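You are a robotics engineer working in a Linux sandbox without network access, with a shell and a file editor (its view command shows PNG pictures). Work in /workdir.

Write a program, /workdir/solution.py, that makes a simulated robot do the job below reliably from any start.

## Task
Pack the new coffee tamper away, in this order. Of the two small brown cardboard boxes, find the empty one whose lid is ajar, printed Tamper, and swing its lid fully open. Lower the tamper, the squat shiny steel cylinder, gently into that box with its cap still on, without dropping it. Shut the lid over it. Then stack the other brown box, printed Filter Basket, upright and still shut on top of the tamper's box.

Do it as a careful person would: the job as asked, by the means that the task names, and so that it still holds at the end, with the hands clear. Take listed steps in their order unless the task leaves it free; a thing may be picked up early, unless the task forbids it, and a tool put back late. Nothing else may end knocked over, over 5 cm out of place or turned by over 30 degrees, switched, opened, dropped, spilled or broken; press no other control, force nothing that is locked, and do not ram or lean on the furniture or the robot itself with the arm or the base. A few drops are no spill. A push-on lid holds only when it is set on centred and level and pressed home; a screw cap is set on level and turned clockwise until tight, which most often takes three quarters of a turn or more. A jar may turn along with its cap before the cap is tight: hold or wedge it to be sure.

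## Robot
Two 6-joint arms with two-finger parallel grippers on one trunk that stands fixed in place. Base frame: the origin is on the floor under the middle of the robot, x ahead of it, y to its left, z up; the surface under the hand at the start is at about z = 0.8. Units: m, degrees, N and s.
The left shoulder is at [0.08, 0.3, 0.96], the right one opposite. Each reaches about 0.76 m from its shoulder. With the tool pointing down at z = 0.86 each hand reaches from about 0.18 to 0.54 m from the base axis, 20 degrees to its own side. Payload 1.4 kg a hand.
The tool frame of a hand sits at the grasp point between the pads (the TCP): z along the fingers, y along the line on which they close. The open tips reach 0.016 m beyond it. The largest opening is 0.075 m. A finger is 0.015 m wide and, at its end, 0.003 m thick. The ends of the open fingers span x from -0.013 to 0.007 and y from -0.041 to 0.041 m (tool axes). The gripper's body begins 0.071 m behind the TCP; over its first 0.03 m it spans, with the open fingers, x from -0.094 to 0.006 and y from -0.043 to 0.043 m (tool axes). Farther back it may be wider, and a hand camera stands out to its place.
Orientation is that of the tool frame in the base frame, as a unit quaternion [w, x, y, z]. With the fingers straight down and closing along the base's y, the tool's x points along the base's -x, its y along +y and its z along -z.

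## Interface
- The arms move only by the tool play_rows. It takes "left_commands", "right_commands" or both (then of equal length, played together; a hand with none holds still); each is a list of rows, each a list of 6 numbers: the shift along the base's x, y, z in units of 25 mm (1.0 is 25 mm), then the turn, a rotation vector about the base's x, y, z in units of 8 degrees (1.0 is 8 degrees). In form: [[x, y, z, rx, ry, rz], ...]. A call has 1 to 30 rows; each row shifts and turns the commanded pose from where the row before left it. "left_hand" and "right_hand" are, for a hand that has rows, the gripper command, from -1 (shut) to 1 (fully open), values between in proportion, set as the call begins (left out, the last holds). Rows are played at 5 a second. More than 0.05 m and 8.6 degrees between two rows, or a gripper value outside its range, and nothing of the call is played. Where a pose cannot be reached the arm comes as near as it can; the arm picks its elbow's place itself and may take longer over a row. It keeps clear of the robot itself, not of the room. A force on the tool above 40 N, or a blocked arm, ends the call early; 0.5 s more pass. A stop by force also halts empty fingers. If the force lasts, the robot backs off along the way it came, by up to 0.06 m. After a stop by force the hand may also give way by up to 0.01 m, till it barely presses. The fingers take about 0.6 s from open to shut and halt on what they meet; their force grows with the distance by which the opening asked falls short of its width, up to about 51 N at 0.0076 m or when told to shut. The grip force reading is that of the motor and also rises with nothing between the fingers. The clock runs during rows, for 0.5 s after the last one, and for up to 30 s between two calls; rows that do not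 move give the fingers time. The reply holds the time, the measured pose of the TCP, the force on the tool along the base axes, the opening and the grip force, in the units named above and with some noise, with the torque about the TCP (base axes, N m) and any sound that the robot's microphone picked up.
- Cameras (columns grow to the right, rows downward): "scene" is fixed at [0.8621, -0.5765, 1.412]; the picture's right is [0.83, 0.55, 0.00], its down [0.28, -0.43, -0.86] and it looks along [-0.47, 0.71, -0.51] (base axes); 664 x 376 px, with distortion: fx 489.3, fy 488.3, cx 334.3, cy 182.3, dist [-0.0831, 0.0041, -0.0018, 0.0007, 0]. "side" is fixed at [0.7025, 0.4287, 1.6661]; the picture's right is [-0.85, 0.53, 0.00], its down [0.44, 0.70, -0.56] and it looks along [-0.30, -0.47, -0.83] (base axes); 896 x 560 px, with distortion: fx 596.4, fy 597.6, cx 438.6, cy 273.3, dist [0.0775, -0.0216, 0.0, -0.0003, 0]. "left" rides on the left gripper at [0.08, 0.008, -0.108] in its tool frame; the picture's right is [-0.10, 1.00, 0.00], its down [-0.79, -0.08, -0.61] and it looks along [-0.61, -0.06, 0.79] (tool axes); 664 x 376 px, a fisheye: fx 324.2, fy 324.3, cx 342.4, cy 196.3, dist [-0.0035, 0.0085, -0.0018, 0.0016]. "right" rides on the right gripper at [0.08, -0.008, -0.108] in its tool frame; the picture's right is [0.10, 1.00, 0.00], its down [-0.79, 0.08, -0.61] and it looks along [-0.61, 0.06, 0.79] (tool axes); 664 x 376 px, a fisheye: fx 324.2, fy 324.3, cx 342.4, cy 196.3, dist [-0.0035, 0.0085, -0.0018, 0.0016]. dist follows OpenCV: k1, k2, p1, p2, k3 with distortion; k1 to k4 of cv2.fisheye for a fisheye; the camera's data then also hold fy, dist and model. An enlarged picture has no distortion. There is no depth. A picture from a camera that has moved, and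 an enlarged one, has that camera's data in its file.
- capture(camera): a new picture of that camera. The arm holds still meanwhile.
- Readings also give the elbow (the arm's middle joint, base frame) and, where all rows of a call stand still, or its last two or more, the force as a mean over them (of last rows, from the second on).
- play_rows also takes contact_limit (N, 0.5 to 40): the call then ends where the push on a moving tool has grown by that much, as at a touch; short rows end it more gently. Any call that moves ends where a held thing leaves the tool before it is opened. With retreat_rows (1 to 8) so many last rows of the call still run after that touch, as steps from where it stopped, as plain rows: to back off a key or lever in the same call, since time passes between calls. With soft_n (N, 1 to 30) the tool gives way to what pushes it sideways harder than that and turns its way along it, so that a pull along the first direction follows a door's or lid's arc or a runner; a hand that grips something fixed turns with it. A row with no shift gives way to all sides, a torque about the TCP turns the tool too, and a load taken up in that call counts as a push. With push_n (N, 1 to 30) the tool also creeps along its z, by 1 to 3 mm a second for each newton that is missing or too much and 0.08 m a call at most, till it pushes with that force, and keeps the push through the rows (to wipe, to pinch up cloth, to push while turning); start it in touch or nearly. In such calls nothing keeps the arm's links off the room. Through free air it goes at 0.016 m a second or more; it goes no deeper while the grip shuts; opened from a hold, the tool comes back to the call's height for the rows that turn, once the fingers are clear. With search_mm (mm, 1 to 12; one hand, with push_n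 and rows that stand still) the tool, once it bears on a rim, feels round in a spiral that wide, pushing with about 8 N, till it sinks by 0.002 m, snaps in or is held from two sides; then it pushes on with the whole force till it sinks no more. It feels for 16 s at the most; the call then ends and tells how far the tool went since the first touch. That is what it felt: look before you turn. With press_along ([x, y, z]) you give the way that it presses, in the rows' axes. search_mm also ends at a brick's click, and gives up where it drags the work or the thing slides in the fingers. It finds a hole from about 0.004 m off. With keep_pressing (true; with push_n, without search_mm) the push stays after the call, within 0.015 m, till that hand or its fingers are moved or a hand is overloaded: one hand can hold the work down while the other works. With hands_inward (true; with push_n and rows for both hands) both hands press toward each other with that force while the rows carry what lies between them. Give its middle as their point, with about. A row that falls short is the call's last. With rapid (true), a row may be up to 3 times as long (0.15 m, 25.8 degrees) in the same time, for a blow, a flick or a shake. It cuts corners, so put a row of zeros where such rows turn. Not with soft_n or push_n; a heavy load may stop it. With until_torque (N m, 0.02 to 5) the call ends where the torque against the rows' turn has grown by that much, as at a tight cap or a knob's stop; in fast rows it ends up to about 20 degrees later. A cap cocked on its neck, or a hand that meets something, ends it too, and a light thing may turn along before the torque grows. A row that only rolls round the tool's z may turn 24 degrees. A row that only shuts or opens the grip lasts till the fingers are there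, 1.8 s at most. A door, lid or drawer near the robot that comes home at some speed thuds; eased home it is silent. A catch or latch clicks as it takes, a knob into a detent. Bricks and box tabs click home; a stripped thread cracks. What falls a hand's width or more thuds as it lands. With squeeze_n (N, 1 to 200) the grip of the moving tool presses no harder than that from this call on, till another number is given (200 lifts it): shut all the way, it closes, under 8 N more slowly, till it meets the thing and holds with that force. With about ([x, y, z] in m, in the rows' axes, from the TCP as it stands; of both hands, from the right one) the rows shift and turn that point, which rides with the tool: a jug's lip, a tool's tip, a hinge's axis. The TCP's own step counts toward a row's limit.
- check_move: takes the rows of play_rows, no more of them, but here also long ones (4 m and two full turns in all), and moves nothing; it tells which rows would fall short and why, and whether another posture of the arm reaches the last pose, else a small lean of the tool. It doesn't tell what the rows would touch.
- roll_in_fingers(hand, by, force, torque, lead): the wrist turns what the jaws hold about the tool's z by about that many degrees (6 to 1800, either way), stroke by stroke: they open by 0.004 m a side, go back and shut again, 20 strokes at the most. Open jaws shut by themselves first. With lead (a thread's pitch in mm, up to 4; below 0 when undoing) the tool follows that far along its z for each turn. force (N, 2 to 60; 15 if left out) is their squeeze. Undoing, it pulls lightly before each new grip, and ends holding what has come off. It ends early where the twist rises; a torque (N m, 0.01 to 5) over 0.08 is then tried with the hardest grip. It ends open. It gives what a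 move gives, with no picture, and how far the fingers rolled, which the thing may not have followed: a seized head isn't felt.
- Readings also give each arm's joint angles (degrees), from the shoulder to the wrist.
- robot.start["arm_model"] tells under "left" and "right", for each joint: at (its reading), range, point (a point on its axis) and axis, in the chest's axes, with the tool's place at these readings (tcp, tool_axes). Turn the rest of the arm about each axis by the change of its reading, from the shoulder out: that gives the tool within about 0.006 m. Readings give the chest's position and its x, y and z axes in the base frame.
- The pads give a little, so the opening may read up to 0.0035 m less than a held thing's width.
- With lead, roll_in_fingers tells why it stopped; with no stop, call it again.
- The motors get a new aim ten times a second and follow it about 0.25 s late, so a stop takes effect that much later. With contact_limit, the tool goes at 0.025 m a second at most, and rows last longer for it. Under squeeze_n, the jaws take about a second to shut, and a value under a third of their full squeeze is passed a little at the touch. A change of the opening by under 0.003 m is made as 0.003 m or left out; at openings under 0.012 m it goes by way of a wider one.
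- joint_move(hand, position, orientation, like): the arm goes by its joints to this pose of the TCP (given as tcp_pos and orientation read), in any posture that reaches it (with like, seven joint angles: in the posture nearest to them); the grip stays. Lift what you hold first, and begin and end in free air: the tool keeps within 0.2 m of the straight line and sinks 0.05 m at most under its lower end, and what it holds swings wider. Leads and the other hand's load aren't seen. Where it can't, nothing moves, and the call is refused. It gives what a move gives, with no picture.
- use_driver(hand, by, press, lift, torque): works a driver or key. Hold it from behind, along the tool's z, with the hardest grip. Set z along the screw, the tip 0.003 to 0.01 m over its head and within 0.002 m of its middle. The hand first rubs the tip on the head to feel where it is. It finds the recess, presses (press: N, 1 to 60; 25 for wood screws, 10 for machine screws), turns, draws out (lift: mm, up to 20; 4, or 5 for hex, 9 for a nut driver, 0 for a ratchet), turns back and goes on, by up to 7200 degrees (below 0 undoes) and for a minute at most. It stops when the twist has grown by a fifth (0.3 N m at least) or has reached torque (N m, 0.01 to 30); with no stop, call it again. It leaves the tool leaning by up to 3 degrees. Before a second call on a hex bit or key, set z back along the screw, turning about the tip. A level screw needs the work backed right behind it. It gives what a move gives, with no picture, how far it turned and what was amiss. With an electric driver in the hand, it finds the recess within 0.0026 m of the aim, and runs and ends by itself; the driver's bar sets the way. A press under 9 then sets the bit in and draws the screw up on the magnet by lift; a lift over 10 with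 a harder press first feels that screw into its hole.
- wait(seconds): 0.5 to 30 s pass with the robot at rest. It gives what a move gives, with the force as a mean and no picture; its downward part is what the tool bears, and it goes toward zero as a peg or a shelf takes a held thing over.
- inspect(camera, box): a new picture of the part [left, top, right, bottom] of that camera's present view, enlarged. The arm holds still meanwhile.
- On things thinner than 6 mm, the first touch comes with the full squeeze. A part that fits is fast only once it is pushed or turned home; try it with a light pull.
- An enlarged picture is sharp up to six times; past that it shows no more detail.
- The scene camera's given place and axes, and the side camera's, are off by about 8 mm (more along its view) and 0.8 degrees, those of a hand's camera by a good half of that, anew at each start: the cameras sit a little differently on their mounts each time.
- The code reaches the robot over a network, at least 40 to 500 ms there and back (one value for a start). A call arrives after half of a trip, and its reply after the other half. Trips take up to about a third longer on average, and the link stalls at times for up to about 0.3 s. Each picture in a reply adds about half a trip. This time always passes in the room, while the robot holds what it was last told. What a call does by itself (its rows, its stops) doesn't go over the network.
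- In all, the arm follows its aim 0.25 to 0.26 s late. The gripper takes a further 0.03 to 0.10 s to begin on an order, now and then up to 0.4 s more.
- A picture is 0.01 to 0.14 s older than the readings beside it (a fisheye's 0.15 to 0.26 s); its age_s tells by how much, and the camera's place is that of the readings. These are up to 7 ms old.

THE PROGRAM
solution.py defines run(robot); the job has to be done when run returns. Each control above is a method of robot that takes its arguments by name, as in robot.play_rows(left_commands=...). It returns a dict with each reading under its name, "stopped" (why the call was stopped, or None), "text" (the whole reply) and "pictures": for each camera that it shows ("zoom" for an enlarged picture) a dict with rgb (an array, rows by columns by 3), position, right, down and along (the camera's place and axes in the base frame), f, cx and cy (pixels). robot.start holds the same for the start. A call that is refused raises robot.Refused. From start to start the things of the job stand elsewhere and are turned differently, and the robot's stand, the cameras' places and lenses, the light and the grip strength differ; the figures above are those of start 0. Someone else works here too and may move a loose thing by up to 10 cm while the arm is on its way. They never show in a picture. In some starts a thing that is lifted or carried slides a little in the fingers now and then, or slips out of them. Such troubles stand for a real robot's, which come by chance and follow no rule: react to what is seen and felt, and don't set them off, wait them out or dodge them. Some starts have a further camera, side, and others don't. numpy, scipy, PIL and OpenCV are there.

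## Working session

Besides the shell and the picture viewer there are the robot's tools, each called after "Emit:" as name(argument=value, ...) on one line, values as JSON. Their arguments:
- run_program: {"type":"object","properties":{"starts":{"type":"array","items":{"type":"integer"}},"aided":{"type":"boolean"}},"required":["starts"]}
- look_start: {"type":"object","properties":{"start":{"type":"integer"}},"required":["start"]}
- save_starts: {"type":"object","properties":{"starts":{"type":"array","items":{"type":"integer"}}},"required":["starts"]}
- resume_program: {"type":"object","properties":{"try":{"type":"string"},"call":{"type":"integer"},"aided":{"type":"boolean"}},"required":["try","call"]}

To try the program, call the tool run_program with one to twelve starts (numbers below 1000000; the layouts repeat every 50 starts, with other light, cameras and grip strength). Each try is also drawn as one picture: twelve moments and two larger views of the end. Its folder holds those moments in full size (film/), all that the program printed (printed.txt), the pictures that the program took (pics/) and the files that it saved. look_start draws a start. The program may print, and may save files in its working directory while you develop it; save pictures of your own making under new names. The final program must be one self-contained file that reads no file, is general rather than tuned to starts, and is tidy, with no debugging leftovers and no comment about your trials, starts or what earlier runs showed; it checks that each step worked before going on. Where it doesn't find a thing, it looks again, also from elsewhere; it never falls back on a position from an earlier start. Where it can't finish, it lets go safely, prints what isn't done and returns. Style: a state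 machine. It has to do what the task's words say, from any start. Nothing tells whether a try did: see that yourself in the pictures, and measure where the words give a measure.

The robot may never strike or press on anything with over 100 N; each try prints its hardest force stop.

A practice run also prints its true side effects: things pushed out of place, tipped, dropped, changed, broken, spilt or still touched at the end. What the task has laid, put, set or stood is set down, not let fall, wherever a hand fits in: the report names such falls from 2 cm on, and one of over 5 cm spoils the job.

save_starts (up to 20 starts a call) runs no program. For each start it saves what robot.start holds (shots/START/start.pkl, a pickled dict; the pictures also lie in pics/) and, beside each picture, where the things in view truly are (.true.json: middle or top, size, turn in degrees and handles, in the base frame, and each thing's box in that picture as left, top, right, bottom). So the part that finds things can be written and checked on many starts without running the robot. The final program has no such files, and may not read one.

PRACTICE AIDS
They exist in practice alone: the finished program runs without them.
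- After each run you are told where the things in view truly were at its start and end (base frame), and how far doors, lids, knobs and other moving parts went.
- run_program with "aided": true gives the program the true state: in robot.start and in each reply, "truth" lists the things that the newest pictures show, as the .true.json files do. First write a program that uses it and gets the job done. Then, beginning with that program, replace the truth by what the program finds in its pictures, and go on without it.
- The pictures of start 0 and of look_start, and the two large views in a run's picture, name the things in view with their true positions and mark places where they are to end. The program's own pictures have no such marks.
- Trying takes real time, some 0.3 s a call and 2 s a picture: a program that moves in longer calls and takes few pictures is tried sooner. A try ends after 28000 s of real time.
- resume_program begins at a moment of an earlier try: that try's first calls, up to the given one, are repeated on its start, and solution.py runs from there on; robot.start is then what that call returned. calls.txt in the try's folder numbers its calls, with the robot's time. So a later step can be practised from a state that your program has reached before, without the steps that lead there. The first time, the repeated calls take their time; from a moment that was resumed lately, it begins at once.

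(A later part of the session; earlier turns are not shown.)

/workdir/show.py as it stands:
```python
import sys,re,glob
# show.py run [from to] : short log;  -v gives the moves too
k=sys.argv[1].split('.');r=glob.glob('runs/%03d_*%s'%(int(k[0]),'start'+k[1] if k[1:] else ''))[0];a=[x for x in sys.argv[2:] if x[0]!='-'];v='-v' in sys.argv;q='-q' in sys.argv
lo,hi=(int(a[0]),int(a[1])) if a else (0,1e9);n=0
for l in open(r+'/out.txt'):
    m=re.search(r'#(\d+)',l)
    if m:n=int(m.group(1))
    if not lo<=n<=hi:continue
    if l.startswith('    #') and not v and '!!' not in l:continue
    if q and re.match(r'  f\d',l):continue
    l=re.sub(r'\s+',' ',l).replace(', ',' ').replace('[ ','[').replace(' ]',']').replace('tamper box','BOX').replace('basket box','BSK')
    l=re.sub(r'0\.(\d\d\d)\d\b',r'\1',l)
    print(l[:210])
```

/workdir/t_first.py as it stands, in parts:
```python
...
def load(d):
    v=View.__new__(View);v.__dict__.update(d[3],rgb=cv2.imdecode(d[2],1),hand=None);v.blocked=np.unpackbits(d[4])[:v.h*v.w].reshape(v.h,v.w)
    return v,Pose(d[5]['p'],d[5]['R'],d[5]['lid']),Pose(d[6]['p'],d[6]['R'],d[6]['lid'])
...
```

```bash
cd /workdir && cat src/arm.py | sed -n 1,357p
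```

```text
# ---------------------------------------------------------------- the hand's shape (tool axes, metres)

MAX_OPENING = 0.075
TIP = np.array([-0.001, 0.0, 0.016])
FINGER_OUTLINE = np.array([[-43.4, 1.9, -27.0], [-7.8, 0.4, 15.7], [5.5, 0.2, 16.0], [5.5, 3.0, 16.1],
                           [6.2, 7.4, -11.6], [7.0, 23.7, -52.9]]) / 1000
FINGER_SECTIONS = np.array([[16, -7.8, 5.5, 3.0], [-11.6, -31, 6.2, 11.0], [-27, -44, 6.5, 15.5],
                            [-53, -85, 7, 24], [-68, -94, 7, 25]]) / 1000     # z, least x, most x, thickness
HAND_BLOCKS = [block_points([-0.094, -0.045, -0.092], [0.006, 0.045, -0.068], 4),
               block_points([-0.072, -0.028, -0.19], [-0.016, 0.028, -0.092]),
               np.linspace([-0.015, 0, -0.12], [0.07, 0, -0.12], 6),
               block_points([0.068, -0.018, -0.132], [0.095, 0.018, -0.104])]    # body, wrist, stalk, camera
LINK_RADIUS = 0.045


def finger_points(opening, side, heights):
    """Points round one finger at the given tool z."""
    low, high, thick = (np.interp(-heights, -FINGER_SECTIONS[:, 0], FINGER_SECTIONS[:, i]) for i in (1, 2, 3))
    return np.array([[x, side * (opening / 2 + y), z] for z, a, b, t in zip(heights, low, high, thick)
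                     for x in np.linspace(a, b, 2 + int((b - a) / 0.015)) for y in (0, t)])


@lru_cache(16)
def finger_part(opening, side, part):
    """Points on one of a finger's two convex parts, the first being its end."""
    ends = FINGER_SECTIONS[[0, 2, 3], 0]
    return finger_points(opening, side, np.linspace(ends[part], ends[part + 1], 10))


@lru_cache(64)
def hand_shape(opening):
    """Points on the hand, and the room that each needs."""
    heights = np.r_[0.016:-0.03:-0.007, -0.04:-0.07:-0.014]
    fingers = np.vstack([finger_points(opening, side, heights) for side in (1, -1)])
    rest = np.vstack(HAND_BLOCKS)
    return np.vstack([fingers, rest]), np.r_[np.where(fingers[:, 2] > -0.03, -0.002, 0.002), np.full(len(rest), 0.008)]


def pointing(heading, tilt):
    """Tool orientation leaning from straight down toward a heading, the fingers closing across it."""
    return about_z(heading) @ rotvec([0, -tilt, 0]) @ np.diag([-1.0, 1, -1])


def drawn_back(pose, by):
    """The tool pose drawn back along the fingers and a little upward."""
    p, R = pose
    return p + min(0.3 * by, 0.01) * UP - by * R[:, 2], R


def raised(pose, by):
    return pose[0] + by * UP, pose[1]


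def eased(rows):
    """Fractions of a way, in steps that grow and shrink gently."""
    steps = np.r_[0.3, 0.7, np.ones(rows - 2), 0.7, 0.3] if rows > 2 else np.ones(rows)
    return np.cumsum(steps) / steps.sum()


def straight(start, end, speed):
    """One pose a row along the line between two poses; speed in metres a second."""
    shift, turn = end[0] - start[0], turn_between(start[1], end[1])
    rows = math.ceil(max(np.linalg.norm(shift) / (0.2 * speed), np.linalg.norm(turn) / 0.09, 0.5))
    return [(start[0] + s * shift, rotvec(s * turn) @ start[1]) for s in eased(rows)]


def paced(path):
    """Joint angles, one set a row, along a path: slower where a joint would start, turn or stop too briskly."""
    steps = abs(np.diff(path, axis=0)).max(1)
    from_end = np.minimum(np.cumsum(steps), np.cumsum(steps[::-1])[::-1]) - steps / 2
    times = np.r_[0, np.cumsum(np.maximum(steps / np.minimum(0.025 + 0.35 * from_end, 0.11), 1))]
    rows = np.linspace(0, times[-1], 1 + math.ceil(times[-1] - 0.2))[1:]
    return np.array([np.interp(rows, times, joint) for joint in path.T]).T


# ---------------------------------------------------------------- arms

class Setback(Exception):
    """A step did not go as it should."""


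class Kinematics:
    """Forward and inverse kinematics from the robot's own arm model."""

    def __init__(self, model, chest):
        used = [i for i, axis in enumerate(model["axis"]) if np.linalg.norm(axis) > 0.5]
        self.rest = np.radians(model["at"])[used]
        self.limits = np.radians(model["range"])[used].T
        self.points = np.array(model["point"])[used] + chest
        self.axes = unit(np.array(model["axis"])[used])
        self.tcp = np.array(model["tcp"]) + chest
        self.tool = Rot.from_matrix(np.array(model["tool_axes"]).T).as_matrix()
        P, A = self.points, self.axes
        wrist = P[5] + A[5] * ((P[4] - P[5]) @ A[5])
        self.base = P[0]
        self.wrist = (wrist - self.tcp) @ self.tool
        self.shoulder = np.hypot(*(P[1] - P[0])[:2]), P[1, 2]
        self.links = [np.linalg.norm(d) for d in (P[2] - P[1], P[3] - P[2], wrist - P[3])]
        self.zero = self._angles(self.tcp, self.tool)[0]
        self.signs = np.array([np.sign((self._angles(*self.forward(self.rest + 0.05 * e)[:2])[0] - self.zero) @ e)
                               for e in np.eye(6)])

    def forward(self, q):
        """Tool position and orientation, and a point on each joint's axis with its direction."""
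        R, t, points, axes = np.eye(3), np.zeros(3), [], []
        for axis, point, angle in zip(self.axes, self.points, q - self.rest):
            points.append(R @ point + t)
            axes.append(R @ axis)
            turn = rotvec(axis * angle)
            t, R = t + R @ (point - turn @ point), R @ turn
        return R @ self.tcp + t, R @ self.tool, np.array(points), np.array(axes)

    def _angles(self, p, R):
        upper, fore, drop = self.links
        x, y, z = p + R @ self.wrist - [self.base[0], self.base[1], self.shoulder[1]]
        heading = math.atan2(y, x)
        out = np.array([math.cos(heading), math.sin(heading), 0])
        across = np.array([-out[1], out[0], 0])
        pitch = math.atan2(R[2, 2], R[:, 2] @ out)
        r, z = math.hypot(x, y) - self.shoulder[0] - drop * math.cos(pitch), z - drop * math.sin(pitch)
        spare = upper + fore - math.hypot(r, z)
        span = upper + fore - max(spare, 0.003)
        bend = math.acos(max((span ** 2 - upper ** 2 - fore ** 2) / (2 * upper * fore), -1))
        lift = math.atan2(z, r) + math.atan2(fore * math.sin(bend), upper + fore * math.cos(bend))
        swing = math.asin(min(max(R[:, 2] @ across, -1), 1))
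        roll = math.atan2(R[:, 0] @ across, R[:, 1] @ across)
        return np.array([heading, lift, bend, wrap(pitch - lift + bend), swing, roll]), spare

    def spare(self, p, R):
        """How much farther the arm could stretch."""
        return self._angles(p, R)[1]

    def inverse(self, p, R):
        """The nearest joint angles, and the room left to the limits (radians; below 0 is out of reach)."""
        angles, spare = self._angles(p, R)
        q = self.rest + self.signs * wrap(angles - self.zero)
        room = min((q - self.limits[0]).min(), (self.limits[1] - q).min(), (spare - 0.003) * 10)
        return np.clip(q, self.limits[0] + 0.02, self.limits[1] - 0.02), room


class Arm:
    """One arm with its hand and camera. Its commands make up for the joints' give and friction."""

    STIFFNESS = np.array([80.0, 80, 80, 10, 10, 10])
    FRICTION = np.radians([0.2, 0.14, 0.28, 0.27, 0.23, 0.23])
    FRICTION_PER_METRE = np.radians([0, 1.1, 0, 0, 0, 0])      # of reach: the shoulder bears the arm's weight
    SCATTER = np.radians([0.07, 0.08, 0.16, 0.16, 0.12, 0.1])

    def __init__(self, robot, side, readings):
        self.robot, self.side, self.readings = robot, side, readings
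        self.kin = Kinematics(readings["arm_model"][side], np.array(readings["chest position"]))
        self.mount, self.mount_support, self.last_look = np.zeros(6), 0.0, None
        self.load, self.drag, self.target = 0.0, np.zeros(6), self.pose
        self.outward = np.sign(self.kin.base[1])
        self.rest = self.lookout(0.6, 0.21, 0.99, 25)
        self.neighbour = drawn_back(self.rest, 0.06)[0] * [1, -1, 1]      # the middle of the other hand at its rest

    def lookout(self, heading, distance, z, tilt):
        """A tool pose high over the table; the heading counts away from the other arm, the tilt is in degrees."""
        R = about_z(heading * self.outward)
        return np.r_[(self.kin.base + distance * R[:, 0])[:2], z], R @ pointing(0, np.radians(tilt))

    def aside(self):
        """The present tool pose, swung away from the middle of the table and drawn in if it is far out."""
        p, R = self.pose
        heading = 0.25 * self.outward
        place = self.kin.base + min(self.distance_to(p), 0.48) * about_z(heading)[:, 0]
        return np.r_[place[:2], p[2]], about_z(heading - self.heading_to(p)) @ R

    @property
    def resting(self):
        return np.linalg.norm(self.pose[0] - self.rest[0]) < 0.03

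    @property
    def pose(self):
        orientation = np.roll(self.readings[f"{self.side}_orientation"], -1)
        return np.array(self.readings[f"{self.side}_tcp_pos"]), Rot.from_quat(orientation).as_matrix()

    @property
    def opening(self):
        return self.readings[f"{self.side}_opening"]

    @property
    def lag(self):
        """From where the tool is to where it was sent."""
        return self.target[0] - self.pose[0]

    def heading_to(self, point):
        return math.atan2(point[1] - self.kin.base[1], point[0] - self.kin.base[0])

    def distance_to(self, point):
        return np.linalg.norm((point - self.kin.base)[..., :2], axis=-1)

    def joints(self, pose):
        return self.kin.forward(self.kin.inverse(*pose)[0])[2]

    def shape(self, pose, opening):
        """Points on the hand and along the forearm at this pose, and the room that each needs."""
        points, room = hand_shape(round(opening, 3))
        joints = self.joints(pose)
        links = np.vstack([np.linspace(joints[2], joints[3], 6), joints[4]])
        return np.vstack([pose[0] + points @ pose[1].T, links]), np.r_[room, np.full(len(links), LINK_RADIUS)]

    # ---- moving

    def attainable(self, pose):
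        """The pose, leaned outward by some degrees if need be: an arm that is quite stretched drops."""
        across = about_z(self.heading_to(pose[0]))[:, 1]
        for lean in np.radians(np.arange(0, 8, 0.25)):
            R = rotvec(-lean * across) @ pose[1]
            if self.kin.spare(pose[0], R) > 0.007:
                break
        return pose[0], R

    def _command(self, q):
        """The pose to command so that the joints come to rest at q."""
        p, _, points, axes = self.kin.forward(q)
        torque = (axes * np.cross(p - points, self.load * UP)).sum(1)
        friction = self.FRICTION + self.distance_to(p) * self.FRICTION_PER_METRE
        q = np.clip(q + torque / self.STIFFNESS + self.drag * friction, *self.kin.limits)
        return self.kin.forward(q)[:2]

    def play(self, poses, start=None, load=None, opening=None, hold=1, **options):
        """Goes through the poses, one a row, taking up or giving off a load (N) in the first six."""
        poses = [self.attainable(pose) for pose in poses]
        path = np.array([self.kin.inverse(*pose)[0] for pose in [start or self.pose, *poses]])
        (p0, R0), before, rows = self._command(path[0]), path[0], []
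        loads = [self.load, self.load if load is None else load]
        for count, q in enumerate(paced(path)):
            self.load = np.interp(count, [-1, 5], loads)
            self.drag = np.clip(self.drag + (q - before) / 0.0015, -1, 1)
            p, R = self._command(q)
            row = np.r_[(p - p0) / 0.025, np.degrees(turn_between(R0, R)) / 8]
            parts = 1 + int(max(np.linalg.norm(row[:3]) / 1.9, np.linalg.norm(row[3:]) / 1.05))
            rows += [(row / parts).tolist()] * parts
            p0, R0, before, self.target = p, R, q, poses[-1]
        if opening is not None:
            options[f"{self.side}_hand"] = float(np.clip(2 * opening / MAX_OPENING - 1, -1, 1))
        size = 30 - max(hold, 1)
        for first in range(0, len(rows) or 1, size):
            commands = rows[first:first + size] + [[0.0] * 6] * hold
            reply = self.robot.play_rows(**{f"{self.side}_commands": commands}, **options)
            self.readings.update(reply)
            if reply["stopped"]:
                self.load, self.drag, self.target = 0.0, np.zeros(6), self.pose
                raise Setback(f"the {self.side} arm {reply['stopped']}")

    def line(self, pose, speed=0.08, **options):
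        self.play(straight(self.pose, pose, speed), **options)

    def trim(self):
        """A small step toward the target by as few joints as will do, as each joint that moves adds scatter."""
        target, q = self.target, self.kin.inverse(*self.pose)[0]
        p, _, points, axes = self.kin.forward(q)
        J, steps = np.cross(axes, p - points).T, []
        for used in itertools.product((0, 1), repeat=6):
            if 1 <= sum(used) <= 3:
                step = used * np.linalg.lstsq(np.vstack([J * used, 0.05 * np.eye(6)]), np.r_[self.lag, np.zeros(6)], rcond=None)[0]
                scatter = used * self.SCATTER * np.where(step * self.drag < 0, 1.5, 1) + 0.2 * abs(step)
                steps.append((np.sum((J @ step - self.lag) ** 2) + np.sum((J * scatter) ** 2) + np.sum((0.1 * step) ** 2), step))
        self.play([self.kin.forward(q + 0.85 * min(steps, key=lambda s: s[0])[1])[:2]], hold=2)
        self.target = target

    def reach(self, pose, speed, tolerance):
        """Goes to the pose and takes up what the joints leave of the way, till the tolerance's length of it is 1."""
        pose = self.attainable(pose)
        if np.linalg.norm(pose[0] - self.pose[0]) > 0.005 or np.linalg.norm(turn_between(self.pose[1], pose[1])) > 0.02:
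            self.line(pose, speed)
        self.target, stalls = pose, 0
        for _ in range(6):
            lag = self.lag
            if np.linalg.norm(lag @ tolerance) < 1:
                break
            if stalls > 2 or np.linalg.norm(lag) > 0.022:
                self.relax()
                raise Setback(f"something is in the way of the {self.side} hand")
            self.trim()
            left = self.lag @ unit(lag)
            stalls = stalls + 1 + (left > 0.006) if left > max(0.7 * np.linalg.norm(lag), 0.0025) else 0

    def touch_down(self, most):
        """Sinks in short steps, by this much at the most, and tells whether something bears the tool."""
        for _ in range(round(most / 0.0025)):
            z = self.pose[0][2]
            self.play(straight(self.target, raised(self.target, -0.0025), 0.006), start=self.target, hold=2)
            if z - self.pose[0][2] < 0.001 and self.lag[2] < -0.0045:
                return True
        return False

    def relax(self, load=None):
        """Stops pressing on whatever keeps the tool from its target."""
        self.play([(self.target[0] - s * self.lag, self.target[1]) for s in eased(4)], start=self.target, load=load)

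    def swing(self, pose, speed):
        """Poses from here to a pose along which every joint turns evenly, so all are within reach."""
        q0, q1 = self.kin.inverse(*self.pose)[0], self.kin.inverse(*pose)[0]
        rows = max(np.linalg.norm(pose[0] - self.pose[0]) / (0.2 * speed), abs(q1 - q0).max() / (0.7 * speed), 1)
        return [self.kin.forward(q0 + s * (q1 - q0))[:2] for s in np.r_[0, eased(math.ceil(rows))]]

    def set_fingers(self, opening, force=200):
        self.play([], opening=opening, hold=7 if opening == 0 else 4, squeeze_n=force)

    # ---- seeing

    def picture(self):
        return self.robot.capture(camera=self.side)["pictures"][self.side]

    def look(self):
        p, R = self.pose
        view = View(self.picture(), self.mount, p)
        for side in (1, -1):
            for top, bottom in zip(FINGER_SECTIONS[:, 0], FINGER_SECTIONS[1:, 0]):
                view.block(p + finger_points(self.opening, side, np.linspace(top, bottom, 3)) @ R.T)
        view.block(p + block_points([-0.094, -0.07, -0.075], [0.007, 0.07, -0.064], 6) @ R.T)
        self.last_look = view, Pose(p, R)
        return view

    def would_show(self, thing, tool, held):
        """The share of a thing's outline that the camera would show at a tool pose, past the held points."""
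        (view, then), tool, pose = self.last_look, Pose(*tool), thing.pose.upright()
        P, _, _, visible = thing.model.outline(pose.local(tool.at(then.local(view.p))), pose.lid)
        return view.without([then.at(held)]).shows(view.pixels(then.at(tool.local(pose.at(P[visible]))))).mean()

    def mask(self, view):
        """Marks what this arm hides in another camera's view."""
        (p, R), joints = self.pose, self.joints(self.pose)
        ball = 0.05 * unit(block_points([-1] * 3, [1] * 3, 4))
        for a, b in zip(joints, joints[1:]):
            view.block(np.vstack([a + ball, b + ball]))
        fingers = [finger_points(self.opening, side, FINGER_SECTIONS[:, 0]) for side in (1, -1)]
        for part in HAND_BLOCKS + fingers:
            view.block(p + part @ R.T, round(0.015 * view.scale(p)))

    def calibrate(self):
        """Finds how the camera really sits on the hand from the open fingers' outline."""
        parts = [segment(*(FINGER_OUTLINE[i:i + 2] + [0, self.opening / 2, 0]) * [1, side, 1], STEP, 0.001, 0.003)
                 for side in (1, -1) for i in range(len(FINGER_OUTLINE) - 1)]
        pic, (p, R) = self.picture(), self.pose
        P, T, kind = map(np.concatenate, zip(*parts))
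        P, T, feat = p + P @ R.T, T @ R.T, features(pic["rgb"], 0.8)
        sigma = np.array([0.003, 0.003, 0.006, 0.004, 0.004, 0.005])
        results = [(self.mount_support, self.mount)]
        for shift in block_points([-0.008, -0.008, -0.02], [0.008, 0.008, 0.02], 5):
            x = np.r_[shift, 0, 0, 0]
            for reach in (8, 5, 3, 2):
                uv, n = View(pic, x).normals(P, T)
                offset, strength = find_edges(feat, uv, n, reach, kind)
                A = np.array([((View(pic, x + 1e-5 * e).pixels(P) - uv) * n).sum(1) / 1e-5 for e in np.eye(6)]).T
                trust, dx = strength / (strength + 0.05), np.zeros(6)
                for _ in range(5):
                    w = 2 * trust / (1 + ((offset - A @ dx) / (0.25 * reach)) ** 2)
                    dx = np.linalg.solve(A.T @ (w[:, None] * A) + np.diag(sigma ** -2), A.T @ (w * offset) - x / sigma ** 2)
                x = x + dx
            results.append((w.mean() / 2, x))
        self.mount_support, self.mount = max(results, key=lambda r: r[0])
```

```bash
cd /workdir && cat src/head.py && cat src/dev.py && python3 show.py 32.156 165 185 | cut -c1-220
```

```text
import copy
import itertools
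import math
from enum import Enum, auto
from functools import cached_property, lru_cache, partial

import cv2
import numpy as np
from scipy.spatial.transform import Rotation as Rot

TABLE_Z = 0.80
UP = np.array([0.0, 0.0, 1.0])
CELL = 0.005
GRID = np.stack(np.meshgrid(np.arange(0.15, 0.95, CELL), np.arange(-0.6, 0.6, CELL), TABLE_Z, indexing="ij"), -1)[:, :, 0]
WORK_AREA = (abs(GRID[..., 0] - 0.56) < 0.32) & (abs(GRID[..., 1]) < 0.46)


def unit(v):
    v = np.asarray(v, float)
    return v / np.linalg.norm(v, axis=-1, keepdims=True)


def rotvec(v):
    return cv2.Rodrigues(np.asarray(v, float))[0]


def about_z(angle):
    return rotvec(angle * UP)


def wrap(angle, period=2 * np.pi):
    return (angle + period / 2) % period - period / 2


def turn_between(R0, R1):
    return Rot.from_matrix(R1 @ R0.T).as_rotvec()


def block_points(low, high, count=3):
    return np.stack(np.meshgrid(*np.linspace(low, high, count).T), -1).reshape(-1, 3)


def disc(radius):
    return cv2.getStructuringElement(cv2.MORPH_ELLIPSE, (2 * radius + 1, 2 * radius + 1))



# ===== DEV
import pickle, io, contextlib, traceback, time
SCENE_ONLY = True
TN = {'tamper': 'coffee tamper'}
class Rec:
    def __init__(s, robot):
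        s.r = robot; s.start = robot.start; s.Refused = robot.Refused; s.log = []; s.truth = {}; s.n = 0; s.npic = 0
        s.see(robot.start); s.state = {k: v for k, v in robot.start.items() if k != 'pictures'}
    def see(s, r):
        s.fresh = {t['name'] for t in r.get('truth', [])}
        for t in r.get('truth', []): s.truth[t['name']] = t
    def __getattr__(s, name):
        def f(**k):
            r = getattr(s.r, name)(**k); s.see(r); s.n += 1
            s.state.update({a: b for a, b in r.items() if a != 'pictures'})
            s.log.append((name, k, {a: b for a, b in s.state.items() if a != 'arm_model'}, {c: {a: b for a, b in p.items() if a != 'rgb'} for c, p in r['pictures'].items()}))
            if name == 'play_rows':
                h = 'left' if 'left_commands' in k else 'right'
                extra = [l[:170] for l in r['text'].split('\n') if not l.startswith(('left_', 'right_', 'chest', 't:', 'truth', 'stops so')) and 'joints allow' not in l and l.strip()]
                a = JOB.arms[h == 'right']; lag = (a.target[0] - np.array(r[h + '_tcp_pos'])) * 1000
                print('    #%d t%.0f %s n%d' % (s.n, r['t'], h[0], len(k[h + '_commands'])), r[h + '_tcp_pos'], 'lag', lag.round(1), 'F', r[h + '_ft_force'], 'op', r[h + '_opening'], r[h + '_finger_force'], s.brief(), *(['!!', extra] if extra else []))
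            return r
        return f
    def brief(s):
        T = s.truth
        if not T: return ''
        f = lambda n: '%s/%s' % ([round(x * 1000) for x in T[n]['centre']], T[n]['tilt']) if n in s.fresh else '-'
        return '| B%s L%s %s' % (f('tamper box'), T.get('tamper box lid', {}).get('now'), f('basket box' if JOB.packed else 'coffee tamper'))
    def pose(s, name):
        t = s.truth.get(TN.get(name, name))
        if not t or t['name'] not in s.fresh: return None
        if name == 'tamper': return Pose(np.array(t['centre']) - [0, 0, .040])
        return Pose(np.array(t['centre']) - [0, 0, t['size'][2] / 2], about_z(np.radians(t['yaw'] + 90)), np.radians(s.truth.get(name + ' lid', {}).get('now', 0)))
def overlay(v, m, p, size=300, rad=0.085, text=''):
    c = v.pixels(p.at([0, 0, 0.055])); r = rad * v.scale(p.at([0, 0, 0.055])); S = size / 2 / r
    M = np.array([[S, 0, size / 2 - S * c[0]], [0, S, size / 2 - S * c[1]]])
    im = (255 * (v.rgb[:, :, ::-1] / 255.) ** 0.75).astype(np.uint8); im[v.blocked > 0] = im[v.blocked > 0] * 0.75 + np.array([50, 0, 0])
    im = cv2.warpAffine(im, M, (size, size), flags=cv2.INTER_LINEAR)
    P, T, k, vis = m.outline(p.local(v.p), p.lid)
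    for u in v.pixels(p.at(P[vis])): cv2.circle(im, tuple((np.clip(u @ M[:, :2].T + M[:, 2], -999, 999) * 4).round().astype(int)), 4, (0, 255, 0), -1, cv2.LINE_AA, 2)
    cv2.putText(im, text + ' m%.2f s%.2f v%.2f' % (p.merit, p.support, p.seen), (3, 14), 0, 0.45, (255, 255, 255), 1)
    return im
SHOTS = []; FITS = []; DEPTH = [0]
def desc(p):
    return '%s yaw %.1f tilt %s lid %.1f m%.2f s%.2f l%.2f v%.2f' % ((p.p * 1000).round(1), np.degrees(p.yaw), np.degrees(p.R[:2, 2]).round(1), np.degrees(p.lid), p.merit, p.support, p.lid_support, p.seen)
def traced(fn):
    def g(view, model, *a, **kw):
        DEPTH[0] += 1; pose = fn(view, model, *a, **kw); DEPTH[0] -= 1
        if not DEPTH[0]:
            name = next(t.name for t in JOB.table.things if t.model is model); tp = REC.pose(name)
            err = ' ERR %s y%.1f l%.1f' % (((pose.upright().p - tp.p) * 1000).round(1), np.degrees(wrap(pose.yaw - tp.yaw, np.pi / 2)) * (name != 'tamper'), np.degrees(pose.lid - tp.lid)) if tp else ''
            print('  f%d #%d %s %s' % (len(SHOTS), REC.n, fn.__name__[:3], name), desc(pose) + err)
            SHOTS.append(overlay(view, model, pose, text='f%d' % len(SHOTS)))
            FITS.append(dict(n=REC.n, name=name, fn=fn.__name__, p=pose.p, R=pose.R, lid=pose.lid, merit=pose.merit, cam=(view.p, view.R), blocked=np.packbits(view.blocked), shape=view.blocked.shape, truth=dict(REC.truth)))
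        return pose
    return g
fit = traced(fit); recognise = traced(recognise)
def stated(name):
    fn = getattr(Job, name)
    def g(self):
        print('==', name.upper(), '#%d' % REC.n); return fn(self)
    setattr(Job, name, g)
for _s in State:
    if _s is not State.DONE: stated(_s.name.lower())
_mp = MovePlanner.plan
def _plan(self, *a):
    m = _mp(self, *a)
    print('  plan', m and (m.arm.side, round(np.degrees(m.way[1])), m.way[2], round(np.degrees(m.heading)), 'cost %.1f' % m.cost, m.place and m.place.p.round(3).tolist(), 'turn', round(np.degrees(m.turn)))); return m
MovePlanner.plan = _plan
_ps = plan_stroke
def plan_stroke(*a):
    k = _ps(*a)
    print('  plan', k and (k.arm.side, 'tilt %.0f' % np.degrees(np.arccos(-k.R[2, 2])), 'over %.0f' % np.degrees(k.overhang), k.opening)); return k
_pn = plan_nudge
def plan_nudge(*a):
    k = _pn(*a)
    print('  plan nudge', k and (k.arm.side, 'tilt %.0f' % np.degrees(np.arccos(-k.start[1][2, 2])), 'turn %.0f' % np.degrees(k.turn))); return k
def run(robot):
    global REC, JOB
    REC = Rec(robot); t0 = time.process_time()
    with open('out.txt', 'w') as f, contextlib.redirect_stdout(f):
        try:
            JOB = Job(REC); JOB.cameras = JOB.cameras[-1:] if SCENE_ONLY else JOB.cameras; JOB.run()
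        except Exception: traceback.print_exc(file=f)
        print('cpu %.0f' % (time.process_time() - t0), 'mounts', [(a.mount * 1000).round(1).tolist() for a in JOB.arms])
    pickle.dump((REC.log, {k: v for k, v in robot.start.items() if k != 'pictures'}), open('log.pkl', 'wb'))
    pickle.dump(FITS, open('fits.pkl', 'wb'))
    for i, im in enumerate(SHOTS): cv2.imwrite('fit_%03d.jpg' % i, im)
 f64 #167 fit BSK [429.1 -87.6 905.3] yaw -88.1 tilt [-0.5 -1.3] lid 0.0 m0.82 s0.82 l0.50 v0.76 ERR [-0.3 -0.8 -3.6] y1.9 l0.0 
 f65 #167 fit BOX [310.2 -118.5 800.8] yaw 92.4 tilt [2.6 -0.7] lid -0.9 m0.68 s0.68 l0.66 v0.81 ERR [-0.5 -2.5 -4.1] y1.4 l-0.9 
 f66 #169 fit BSK [312.5 -120.3 886.6] yaw -87.5 tilt [2.9 -1.1] lid 0.0 m0.82 s0.82 l0.50 v0.77 ERR [1. -0.3 -3.4] y2.5 l0.0 
 f67 #180 fit BSK [316.4 -116.1 867.9] yaw -89.2 tilt [2. 0.1] lid 0.0 m0.58 s0.58 l0.50 v0.83 ERR [5.3 4.1 -1.4] y3.8 l-7.7 
== CHECK #180 
 f68 #183 fit BSK [301.8 -134.1 869.7] yaw -92.8 tilt [1.7 4.7] lid 0.0 m0.66 s0.66 l0.50 v1.00 ERR [-11.4 -9.2 0.5] y0.2 l-7.7 
The tamper is packed its box is shut and the BSK stands on it. 
cpu 31 mounts [[2.2 -5.1 1.2 3.2 7.3 8.8] [-0.6 -2.5 -3.3 3.2 -1.3 -2.0]] 
```

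```bash
cd /workdir && python3 show.py 32.156 165 185 -v | cut -c1-240; ls runs | tail -5; ls runs/032*/ | head -20
```

```text
 #165 t272 l n30 [520 -003 992] lag [-94.4 -80.4 -38.6] F [1.1 -0.2 -0.7] op 067 15.0 | B[318 -118 834]/0 L-0.0 [521 -5 977]/3 
 #166 t274 l n10 [428 -083 955] lag [-2.5 -0.3 -2.1] F [3.0 -1.2 1.5] op 067 15.2 | B[318 -118 834]/0 L-0.0 [429 -88 941]/3 
 f64 #167 fit BSK [429.1 -87.6 905.3] yaw -88.1 tilt [-0.5 -1.3] lid 0.0 m0.82 s0.82 l0.50 v0.76 ERR [-0.3 -0.8 -3.6] y1.9 l0.0 
 f65 #167 fit BOX [310.2 -118.5 800.8] yaw 92.4 tilt [2.6 -0.7] lid -0.9 m0.68 s0.68 l0.66 v0.81 ERR [-0.5 -2.5 -4.1] y1.4 l-0.9 
 #168 t280 l n13 [315 -116 937] lag [2.4 0.7 0.7] F [4.5 -3.1 0.4] op 067 15.2 | B[318 -118 834]/0 L-0.0 [314 -121 922]/4 
 f66 #169 fit BSK [312.5 -120.3 886.6] yaw -87.5 tilt [2.9 -1.1] lid 0.0 m0.82 s0.82 l0.50 v0.77 ERR [1. -0.3 -3.4] y2.5 l0.0 
 #170 t281 l n3 [0.317 -115 927] lag [0.6 0.5 1.2] F [-2.0 1.3 0.4] op 067 15.0 | B[318 -118 834]/0 L-0.0 [313 -123 913]/4 
 #171 t282 l n2 [317 -114 925] lag [-0.1 -0.6 -1.4] F [0.4 -0.6 1.7] op 067 15.4 | B[318 -118 834]/0 L-0.0 [314 -122 910]/4 
 #172 t284 l n7 [318 -0.115 0.923] lag [-0.9 -0.4 -1.6] F [-0.8 -0.6 1.7] op 067 14.8 | B[318 -118 834]/0 L-0.0 [315 -122 908]/4 
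 #173 t286 l n7 [318 -0.115 920] lag [-0.9 -0.4 -1.7] F [-0.3 -0.2 2.3] op 067 14.9 | B[318 -118 834]/0 L-0.0 [315 -122 906]/4 
 #174 t288 l n7 [318 -115 0.919] lag [-0.9 -0.3 -2.6] F [-0.5 -1.4 1.7] op 067 14.7 | B[318 -118 834]/0 L-0.0 [315 -121 904]/4 
 #175 t290 l n7 [318 -115 918] lag [-1.3 0.4 -4.7] F [1.9 -2.0 3.3] op 067 15.2 | B[318 -118 834]/0 L-0.0 [316 -122 904]/4 
 #176 t292 l n7 [318 -113 920] lag [0.7 -1.9 -1.9] F [-0.9 -0.2 -1.0] op 067 14.5 | B[318 -118 834]/0 L-0.0 [315 -120 905]/3 
 #177 t293 l n4 [318 -114 920] lag [0.7 -1.7 -1.9] F [-0.9 1.7 0.1] op 074 0.0 | B[318 -118 834]/0 L-0.0 [314 -121 901]/0 
 #178 t296 l n11 [321 -087 949] lag [-1.7 0.4 3.7] F [-3.2 1.4 -2.2] op 074 0.1 | B[318 -118 834]/0 L-0.0 [315 -120 901]/0 
 #179 t298 l n6 [322 -061 981] lag [0.2 0.3 0.5] F [0.5 -2.2 -2.1] op 074 0.0 | B[318 -118 834]/0 L-0.0 [315 -120 901]/0 
 f67 #180 fit BSK [316.4 -116.1 867.9] yaw -89.2 tilt [2. 0.1] lid 0.0 m0.58 s0.58 l0.50 v0.83 ERR [5.3 4.1 -1.4] y3.8 l-7.7 
== CHECK #180 
 #181 t304 l n23 [232 417 992] lag [1.1 1. -2.8] F [-0.1 -1.3 -0.8] op 074 0.1 | B[318 -118 834]/0 L-0.0 [315 -120 901]/0 
 f68 #183 fit BSK [301.8 -134.1 869.7] yaw -92.8 tilt [1.7 4.7] lid 0.0 m0.66 s0.66 l0.50 v1.00 ERR [-11.4 -9.2 0.5] y0.2 l-7.7 
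The tamper is packed its box is shut and the BSK stands on it. 
cpu 31 mounts [[2.2 -5.1 1.2 3.2 7.3 8.8] [-0.6 -2.5 -3.3 3.2 -1.3 -2.0]] 
032_start153
032_start154
032_start155
032_start156
032_start157
runs/032_start150/:
calls.txt
film
film.png
fit_000.jpg
fit_001.jpg
fit_002.jpg
fit_003.jpg
fit_004.jpg
fit_005.jpg
fit_006.jpg
fit_007.jpg
fit_008.jpg
fit_009.jpg
fit_010.jpg
fit_011.jpg
fit_012.jpg
fit_013.jpg
fit_014.jpg
fit_015.jpg
```

```bash
cd /workdir && cat t_raw.py; cat show.py; sed -n 1,200p src/plan.py
```

```text
from fitlib import *
k=sys.argv[1].split('.');want=[int(x) for x in sys.argv[2].split(',')];ims=[]
for r,i,f,c,v,p in fits('runs/%03d_*start%s'%(int(k[0]),k[1])):
    if i in want:
        im=(255*(v.rgb[:,:,::-1]/255.)**.75).astype(np.uint8);cv2.putText(im,'f%d'%i,(3,14),0,.5,(255,255,255),1);ims.append(im)
        if v.fisheye:print(i,'cam in thing frame',(p.local(v.p)*1000).round())
while len(ims)%2:ims.append(ims[0]*0)
cv2.imwrite('v/a.png',np.vstack([np.hstack(ims[i:i+2]) for i in range(0,len(ims),2)]))
import sys,re,glob
# show.py run [from to] : short log;  -v gives the moves too
k=sys.argv[1].split('.');r=glob.glob('runs/%03d_*%s'%(int(k[0]),'start'+k[1] if k[1:] else ''))[0];a=[x for x in sys.argv[2:] if x[0]!='-'];v='-v' in sys.argv;q='-q' in sys.argv
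lo,hi=(int(a[0]),int(a[1])) if a else (0,1e9);n=0
for l in open(r+'/out.txt'):
    m=re.search(r'#(\d+)',l)
    if m:n=int(m.group(1))
    if not lo<=n<=hi:continue
    if l.startswith('    #') and not v and '!!' not in l:continue
    if q and re.match(r'  f\d',l):continue
    l=re.sub(r'\s+',' ',l).replace(', ',' ').replace('[ ','[').replace(' ]',']').replace('tamper box','BOX').replace('basket box','BSK')
    l=re.sub(r'0\.(\d\d\d)\d\b',r'\1',l)
    print(l[:210])


# ---------------------------------------------------------------- what stands on the table

CRUISE = 0.125      # how high above the table a hand travels: clear also of what the cameras can't make out


class Thing:
    """A thing of the job: its model, how it is held and carried, and where it was last seen."""

    def __init__(self, name, model, width=0.0, force=0.0, weight=0.0, holds=(), leeway=0.004, cruise=CRUISE):
        self.name, self.model, self.leeway, self.cruise, self.pose = name, model, leeway, cruise, None
        self.width, self.force, self.weight, self.holds = width, force, weight, holds


class Table:
    """The things of the job, and how high everything else on the table may be."""

    SPACE = GRID + np.arange(0, 0.111, 0.01)[:, None, None, None] * UP

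    def __init__(self, things):
        self.things = things
        self.forget()

    def forget(self):
        self.empty, self.taken = np.zeros((2,) + self.SPACE.shape[:3], bool)
        self.clutter = np.zeros(GRID.shape[:2])

    def carve(self, view, within=2.0):
        """Space is empty where a camera sees bare table through it; what stays taken may be filled."""
        bare = cv2.morphologyEx(view.bare.astype(np.uint8), cv2.MORPH_CLOSE, disc(1))
        bare, shown = view.sample(cv2.erode(bare, disc(2)) > 0, self.SPACE)
        shown &= np.linalg.norm(GRID - view.p, axis=-1) < within
        self.empty |= shown & bare
        known = [thing for thing in self.things if thing.pose]
        for thing in known:
            view = view.without([thing.pose.at(thing.model.hull(thing.pose.lid))], round(0.02 * view.scale(thing.pose.p)))
        self.taken |= shown & ~bare & view.sample(view.bare, self.SPACE)[1]
        self.clutter = 0.01 * np.cumprod(self.taken & ~self.empty, 0).sum(0)
        for thing in known:
            self.clutter[np.linalg.norm((GRID - thing.pose.p)[..., :2], axis=-1) < 0.055] = 0
        front_edge = np.argmax(self.empty[0].sum(1) > 2 * (self.clutter > 0).sum(1) + 10)
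        self.clutter[:front_edge + 4] = 0

    def sight(self, view, thing, prior, sigma, doubtful=False):
        """Fits a thing in a view, leaving out what other things hide of it.
        With a doubtful prior the search goes farther, and the thing's colour has to bear out what it finds."""
        def depth(points):
            return np.linalg.norm(points.mean(0) - view.p)
        screens = [other.pose.at(points) for other in self.things if other.pose and other is not thing
                   for points in other.model.screens(other.pose.lid)]
        middle = prior.at([[0, 0, thing.model.height / 2]])
        view = view.without([points for points in screens if depth(points) < depth(middle) - 0.005])
        pose = fit(view, thing.model, prior, sigma, ring=12 * doubtful)
        if doubtful:
            pose.merit *= min(0.4 + 0.75 * thing.model.likeness(view, pose), 1)
        return pose

    def gaps(self, points, room, skip=()):
        """The least spare room of the points (..., n, 3) to the table top and the things on it."""
        flat = points.reshape(-1, 3)
        distances = [thing.model.distance(thing.pose.local(flat), thing.pose.lid) for thing in self.things
                     if thing.pose and thing not in skip]
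        return (np.min(distances + [flat[:, 2] - TABLE_Z], 0).reshape(points.shape[:-1]) - room).min(-1)

    @staticmethod
    def crowding(heights, points, room):
        """How deep the points (..., n, 3) reach under these heights over GRID."""
        cell = ((points - GRID[0, 0])[..., :2] / CELL).round().astype(int)
        i, j = (np.clip(cell[..., k], 0, heights.shape[k] - 1) for k in (0, 1))
        return np.maximum(heights[i, j] - (points[..., 2] - room - TABLE_Z), 0).max(-1)

    def free_places(self):
        """Places of bare table with room around them, and the radius of that room."""
        free = self.empty[0].astype(np.uint8)
        for thing in self.things:
            if thing.pose:
                cells = (thing.pose.at(thing.model.hull(thing.pose.lid)) - GRID[0, 0])[:, [1, 0]] / CELL
                cv2.fillConvexPoly(free, cv2.convexHull(cells.round().astype(np.int32)), 0)
        room = cv2.distanceTransform(np.pad(free, 1), cv2.DIST_L2, 5)[1:-1, 1:-1] * CELL
        coarse = np.s_[::8, ::8]
        wanted = (room[coarse] > 0.055) & WORK_AREA[coarse]
        return GRID[coarse][wanted], room[coarse][wanted]

    def cost(self, arm, poses, opening, near):
        """How awkward these tool poses are; infinite if one is out of reach or collides.
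        near pairs the things that the hand may come close to with their poses, or with None if it may touch them."""
        solved = [arm.kin.inverse(*pose) for pose in poses]
        reach = min(room for _, room in solved)
        if reach < 0.02:
            return np.inf
        shapes = [arm.shape(pose, opening) for pose in poses]
        points, room = np.array([points for points, _ in shapes]), shapes[0][1]
        for thing, pose in near:
            if pose and (thing.model.distance(pose.local(points.reshape(-1, 3)), pose.lid) < np.tile(room, len(poses))).any():
                return np.inf
        gap = self.gaps(points, room, [thing for thing, _ in near]).min()
        if gap < 0 or np.linalg.norm(points - arm.neighbour, axis=-1).min() < 0.14:
            return np.inf
        swing, roll = abs(solved[0][0] - arm.kin.rest)[4:]
        return ((0.1 / reach) ** 2 + (max(0.025 - gap, 0) / 0.012) ** 2 + 0.3 * swing ** 2 + 0.1 * roll ** 2
                + self.crowding(self.clutter, points, room).max() / 0.02)

    def route(self, arm, goal, load=None):
        """Poses to the goal that pass over what stands between; load is (thing, points in the tool's frame)."""
        speed = 0.1 if load else 0.15
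        path = arm.swing(goal, speed)
        lifts, needed = np.arange(0, 0.2, 0.01), []
        widened = cv2.dilate(self.clutter, disc(7))
        cruise = load[0].cruise if load else CRUISE
        for p, R in path:
            away = min(np.linalg.norm((p - end[0])[:2]) for end in (path[0], goal))
            heights = (widened if away > 0.04 else self.clutter) + 0.025
            points, room = arm.shape((p, R), MAX_OPENING)
            if load:
                points, room = np.vstack([points, p + load[1] @ R.T]), np.r_[room, np.zeros(len(load[1]))]
            points = points + lifts[:, None, None] * UP
            clear = (self.gaps(points, room, load[:1] if load else ()) > 0.026) & (self.crowding(heights, points, room) == 0)
            clear &= points[..., 2].min(-1) > TABLE_Z + min(cruise, 2.5 * (away - 0.02))
            needed.append(lifts[np.argmax(clear) if clear[-1] else -1])
        along = np.arange(len(path)) * 0.2 * speed
        lifts = (np.array(needed) - 0.7 * np.maximum(abs(along - along[:, None]) - 0.03, 0)).max(1)
        path = [raised(pose, lift) for pose, lift in zip(path, lifts)]
        return straight(arm.pose, path[0], 0.6 * speed) + path[1:] + straight(path[-1], goal, 0.6 * speed)


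# ---------------------------------------------------------------- planning a move of a thing

FAR, NEAR = 0.088, 0.035       # how far the hand stands back for its first and its second look
RELEASE = 0.0025               # how far the fingers open inside the box
TILTS = np.radians(np.r_[-18:40:6, 40:62:3, 63:73:2])


def grasp(heading, tilt, hold):
    """The tool's pose in a thing's frame; hold is the fingertips' (height, shift along the heading)."""
    R = pointing(heading, tilt)
    ahead = hold[1] + 0.009 * math.sin(tilt)
    tip = np.array([ahead * math.cos(heading), ahead * math.sin(heading), hold[0] + 0.0066 * abs(math.sin(tilt))])
    return tip - R @ TIP, R


class Move:
    """A way to hold a thing (arm, tilt, hold) and the heading of the grasp; then how far the thing is to be turned
    against its seat, which is a free place on the table, or None for the tamper's box."""

    def __init__(self, cost, way, heading, turn, place):
        self.cost, self.way, self.heading, self.turn, self.place = cost, way, heading, turn, place
        self.arm, self.opening = way[0], MAX_OPENING

    def entry(self, lid):
        return grasp(self.heading, *self.way[1:])

    def hover(self, model, lid):
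        """Just above the thing: from here a finger that misses lands on its top and doesn't push it away."""
        return raised(self.entry(lid), model.height + 0.007 - self.way[2][0])


class MovePlanner:
    """Finds how to bring a thing into or onto the box, if need be by way of a free place nearer by."""

    def __init__(self, table, arms, thing, box):
        self.table, self.arms, self.thing, self.box = table, arms, thing, box
        self.into = isinstance(thing.model, Tamper)
        self.ways = [(arm, tilt, hold) for arm in arms for tilt in TILTS for hold in thing.holds]

    def best_heading(self, way, pose, headings, lift, opening, near=()):
        """The least cost and its heading; headings maps each to a cost of its own."""
        arm, tilt, hold = way
        results = []
        for heading, extra in headings.items():
            tool = pose.tool(grasp(heading, tilt, hold))
            poses = [tool, raised(tool, lift), drawn_back(tool, FAR)]
            results.append((extra + self.table.cost(arm, poses, opening, [(self.thing, pose), *near]), heading))
        return min(results, default=(np.inf, 0.0))

    def on_table(self, way, pose):
        if self.into:
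            headings = way[0].heading_to(pose.p) - pose.yaw + np.radians([0, -12, 12, -24, 24])
        else:
            headings = np.radians([0, 90, 180, 270])
        return self.best_heading(way, pose, dict.fromkeys(headings, way[2][2]), 0.035, MAX_OPENING)

    def at_box(self, way):
        _, tilt, hold = way
        box, model = self.box.pose.standing(), self.box.model
        pose = Pose(box.at(model.seat(self.into)), box.R)
        if not self.into:
            headings = dict.fromkeys(np.radians([0, 90, 180, 270]), 0.0)
            return self.best_heading(way, pose, headings, 0.03, MAX_OPENING, [(self.box, box)])
        if hold[0] < Tamper.shoulder or tilt > np.radians(50):
            return np.inf, 0.0
        room = {heading: self.finger_room(grasp(heading, tilt, hold)) for heading in np.radians(range(0, 360, 45))}
        headings = {heading: (max(0.0015 - spare, 0) / 0.0012) ** 2 + ((tilt - 0.25) / 0.35) ** 2
                    for heading, spare in room.items() if spare > -0.0005}
        return self.best_heading(way, pose, headings, 0.08, self.thing.width, [(self.box, box)])

    def finger_room(self, tool):
        """The room between the box's walls and the fingers as they let go of the tamper in it."""
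        model, heights = self.box.model, np.arange(0.016, -0.012, -0.001)
        fingers = np.vstack([finger_points(self.thing.width + RELEASE, side, heights) for side in (1, -1)])
```

```bash
cd /workdir && python3 t_raw.py 32.156 65,66,67 && python3 - <<'E'
import pickle
log,st=pickle.load(open('runs/032_start156/log.pkl','rb'))
for i in range(166,184):
    n,k,s,p=log[i]
    T={t['name']:t for t in s.get('truth',[])}
    print(i+1,n,[ (a,T[a].get('now'),T[a].get('yaw'),T[a].get('centre')) for a in T if 'basket' in a])
print([t for t in log[179][2]['truth'] if 'basket' in t['name']])
E
```

```text
65 cam in thing frame [ 166. -128.  165.]
66 cam in thing frame [-139.   16.   53.]
67 cam in thing frame [-188.   15.  119.]
167 capture [('basket box', None, 180.0, [0.429, -0.088, 0.941]), ('basket box lid', -0.0, None, [0.428, -0.09, 0.973])]
168 play_rows [('basket box', None, 180.0, [0.314, -0.121, 0.922]), ('basket box lid', 0.0, None, [0.314, -0.124, 0.954])]
169 capture [('basket box', None, 180.0, [0.314, -0.121, 0.922]), ('basket box lid', 0.0, None, [0.314, -0.124, 0.954])]
170 play_rows [('basket box', None, 179.0, [0.313, -0.123, 0.913]), ('basket box lid', 0.0, None, [0.314, -0.125, 0.945])]
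171 play_rows [('basket box', None, 179.0, [0.314, -0.122, 0.91]), ('basket box lid', 0.0, None, [0.315, -0.124, 0.943])]
172 play_rows [('basket box', None, 179.0, [0.315, -0.122, 0.908]), ('basket box lid', 0.0, None, [0.316, -0.124, 0.941])]
173 play_rows [('basket box', None, 179.0, [0.315, -0.122, 0.906]), ('basket box lid', 0.0, None, [0.316, -0.124, 0.938])]
174 play_rows [('basket box', None, 179.0, [0.315, -0.121, 0.904]), ('basket box lid', 0.0, None, [0.316, -0.124, 0.937])]
175 play_rows [('basket box', None, 179.0, [0.316, -0.122, 0.904]), ('basket box lid', 0.0, None, [0.316, -0.124, 0.936])]
176 play_rows [('basket box', None, 179.0, [0.315, -0.12, 0.905]), ('basket box lid', 0.0, None, [0.315, -0.123, 0.938])]
177 play_rows [('basket box', None, 179.0, [0.314, -0.121, 0.901]), ('basket box lid', -0.0, None, [0.314, -0.125, 0.934])]
178 play_rows [('basket box', None, 177.0, [0.315, -0.12, 0.901]), ('basket box lid', 7.7, None, [0.315, -0.124, 0.939])]
179 play_rows [('basket box', None, 177.0, [0.315, -0.12, 0.901]), ('basket box lid', 7.7, None, [0.315, -0.124, 0.939])]
180 capture [('basket box', None, 177.0, [0.315, -0.12, 0.901]), ('basket box lid', 7.7, None, [0.315, -0.124, 0.939])]
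181 play_rows [('basket box', None, 177.0, [0.315, -0.12, 0.901]), ('basket box lid', 7.7, None, [0.315, -0.124, 0.939])]
182 capture [('basket box', None, 177.0, [0.315, -0.12, 0.901]), ('basket box lid', 7.7, None, [0.315, -0.124, 0.939])]
183 inspect [('basket box', None, 177.0, [0.315, -0.12, 0.901]), ('basket box lid', 7.7, None, [0.315, -0.124, 0.939])]Traceback (most recent call last):
  File "<stdin>", line 4, in <module>
IndexError: list index out of range
```

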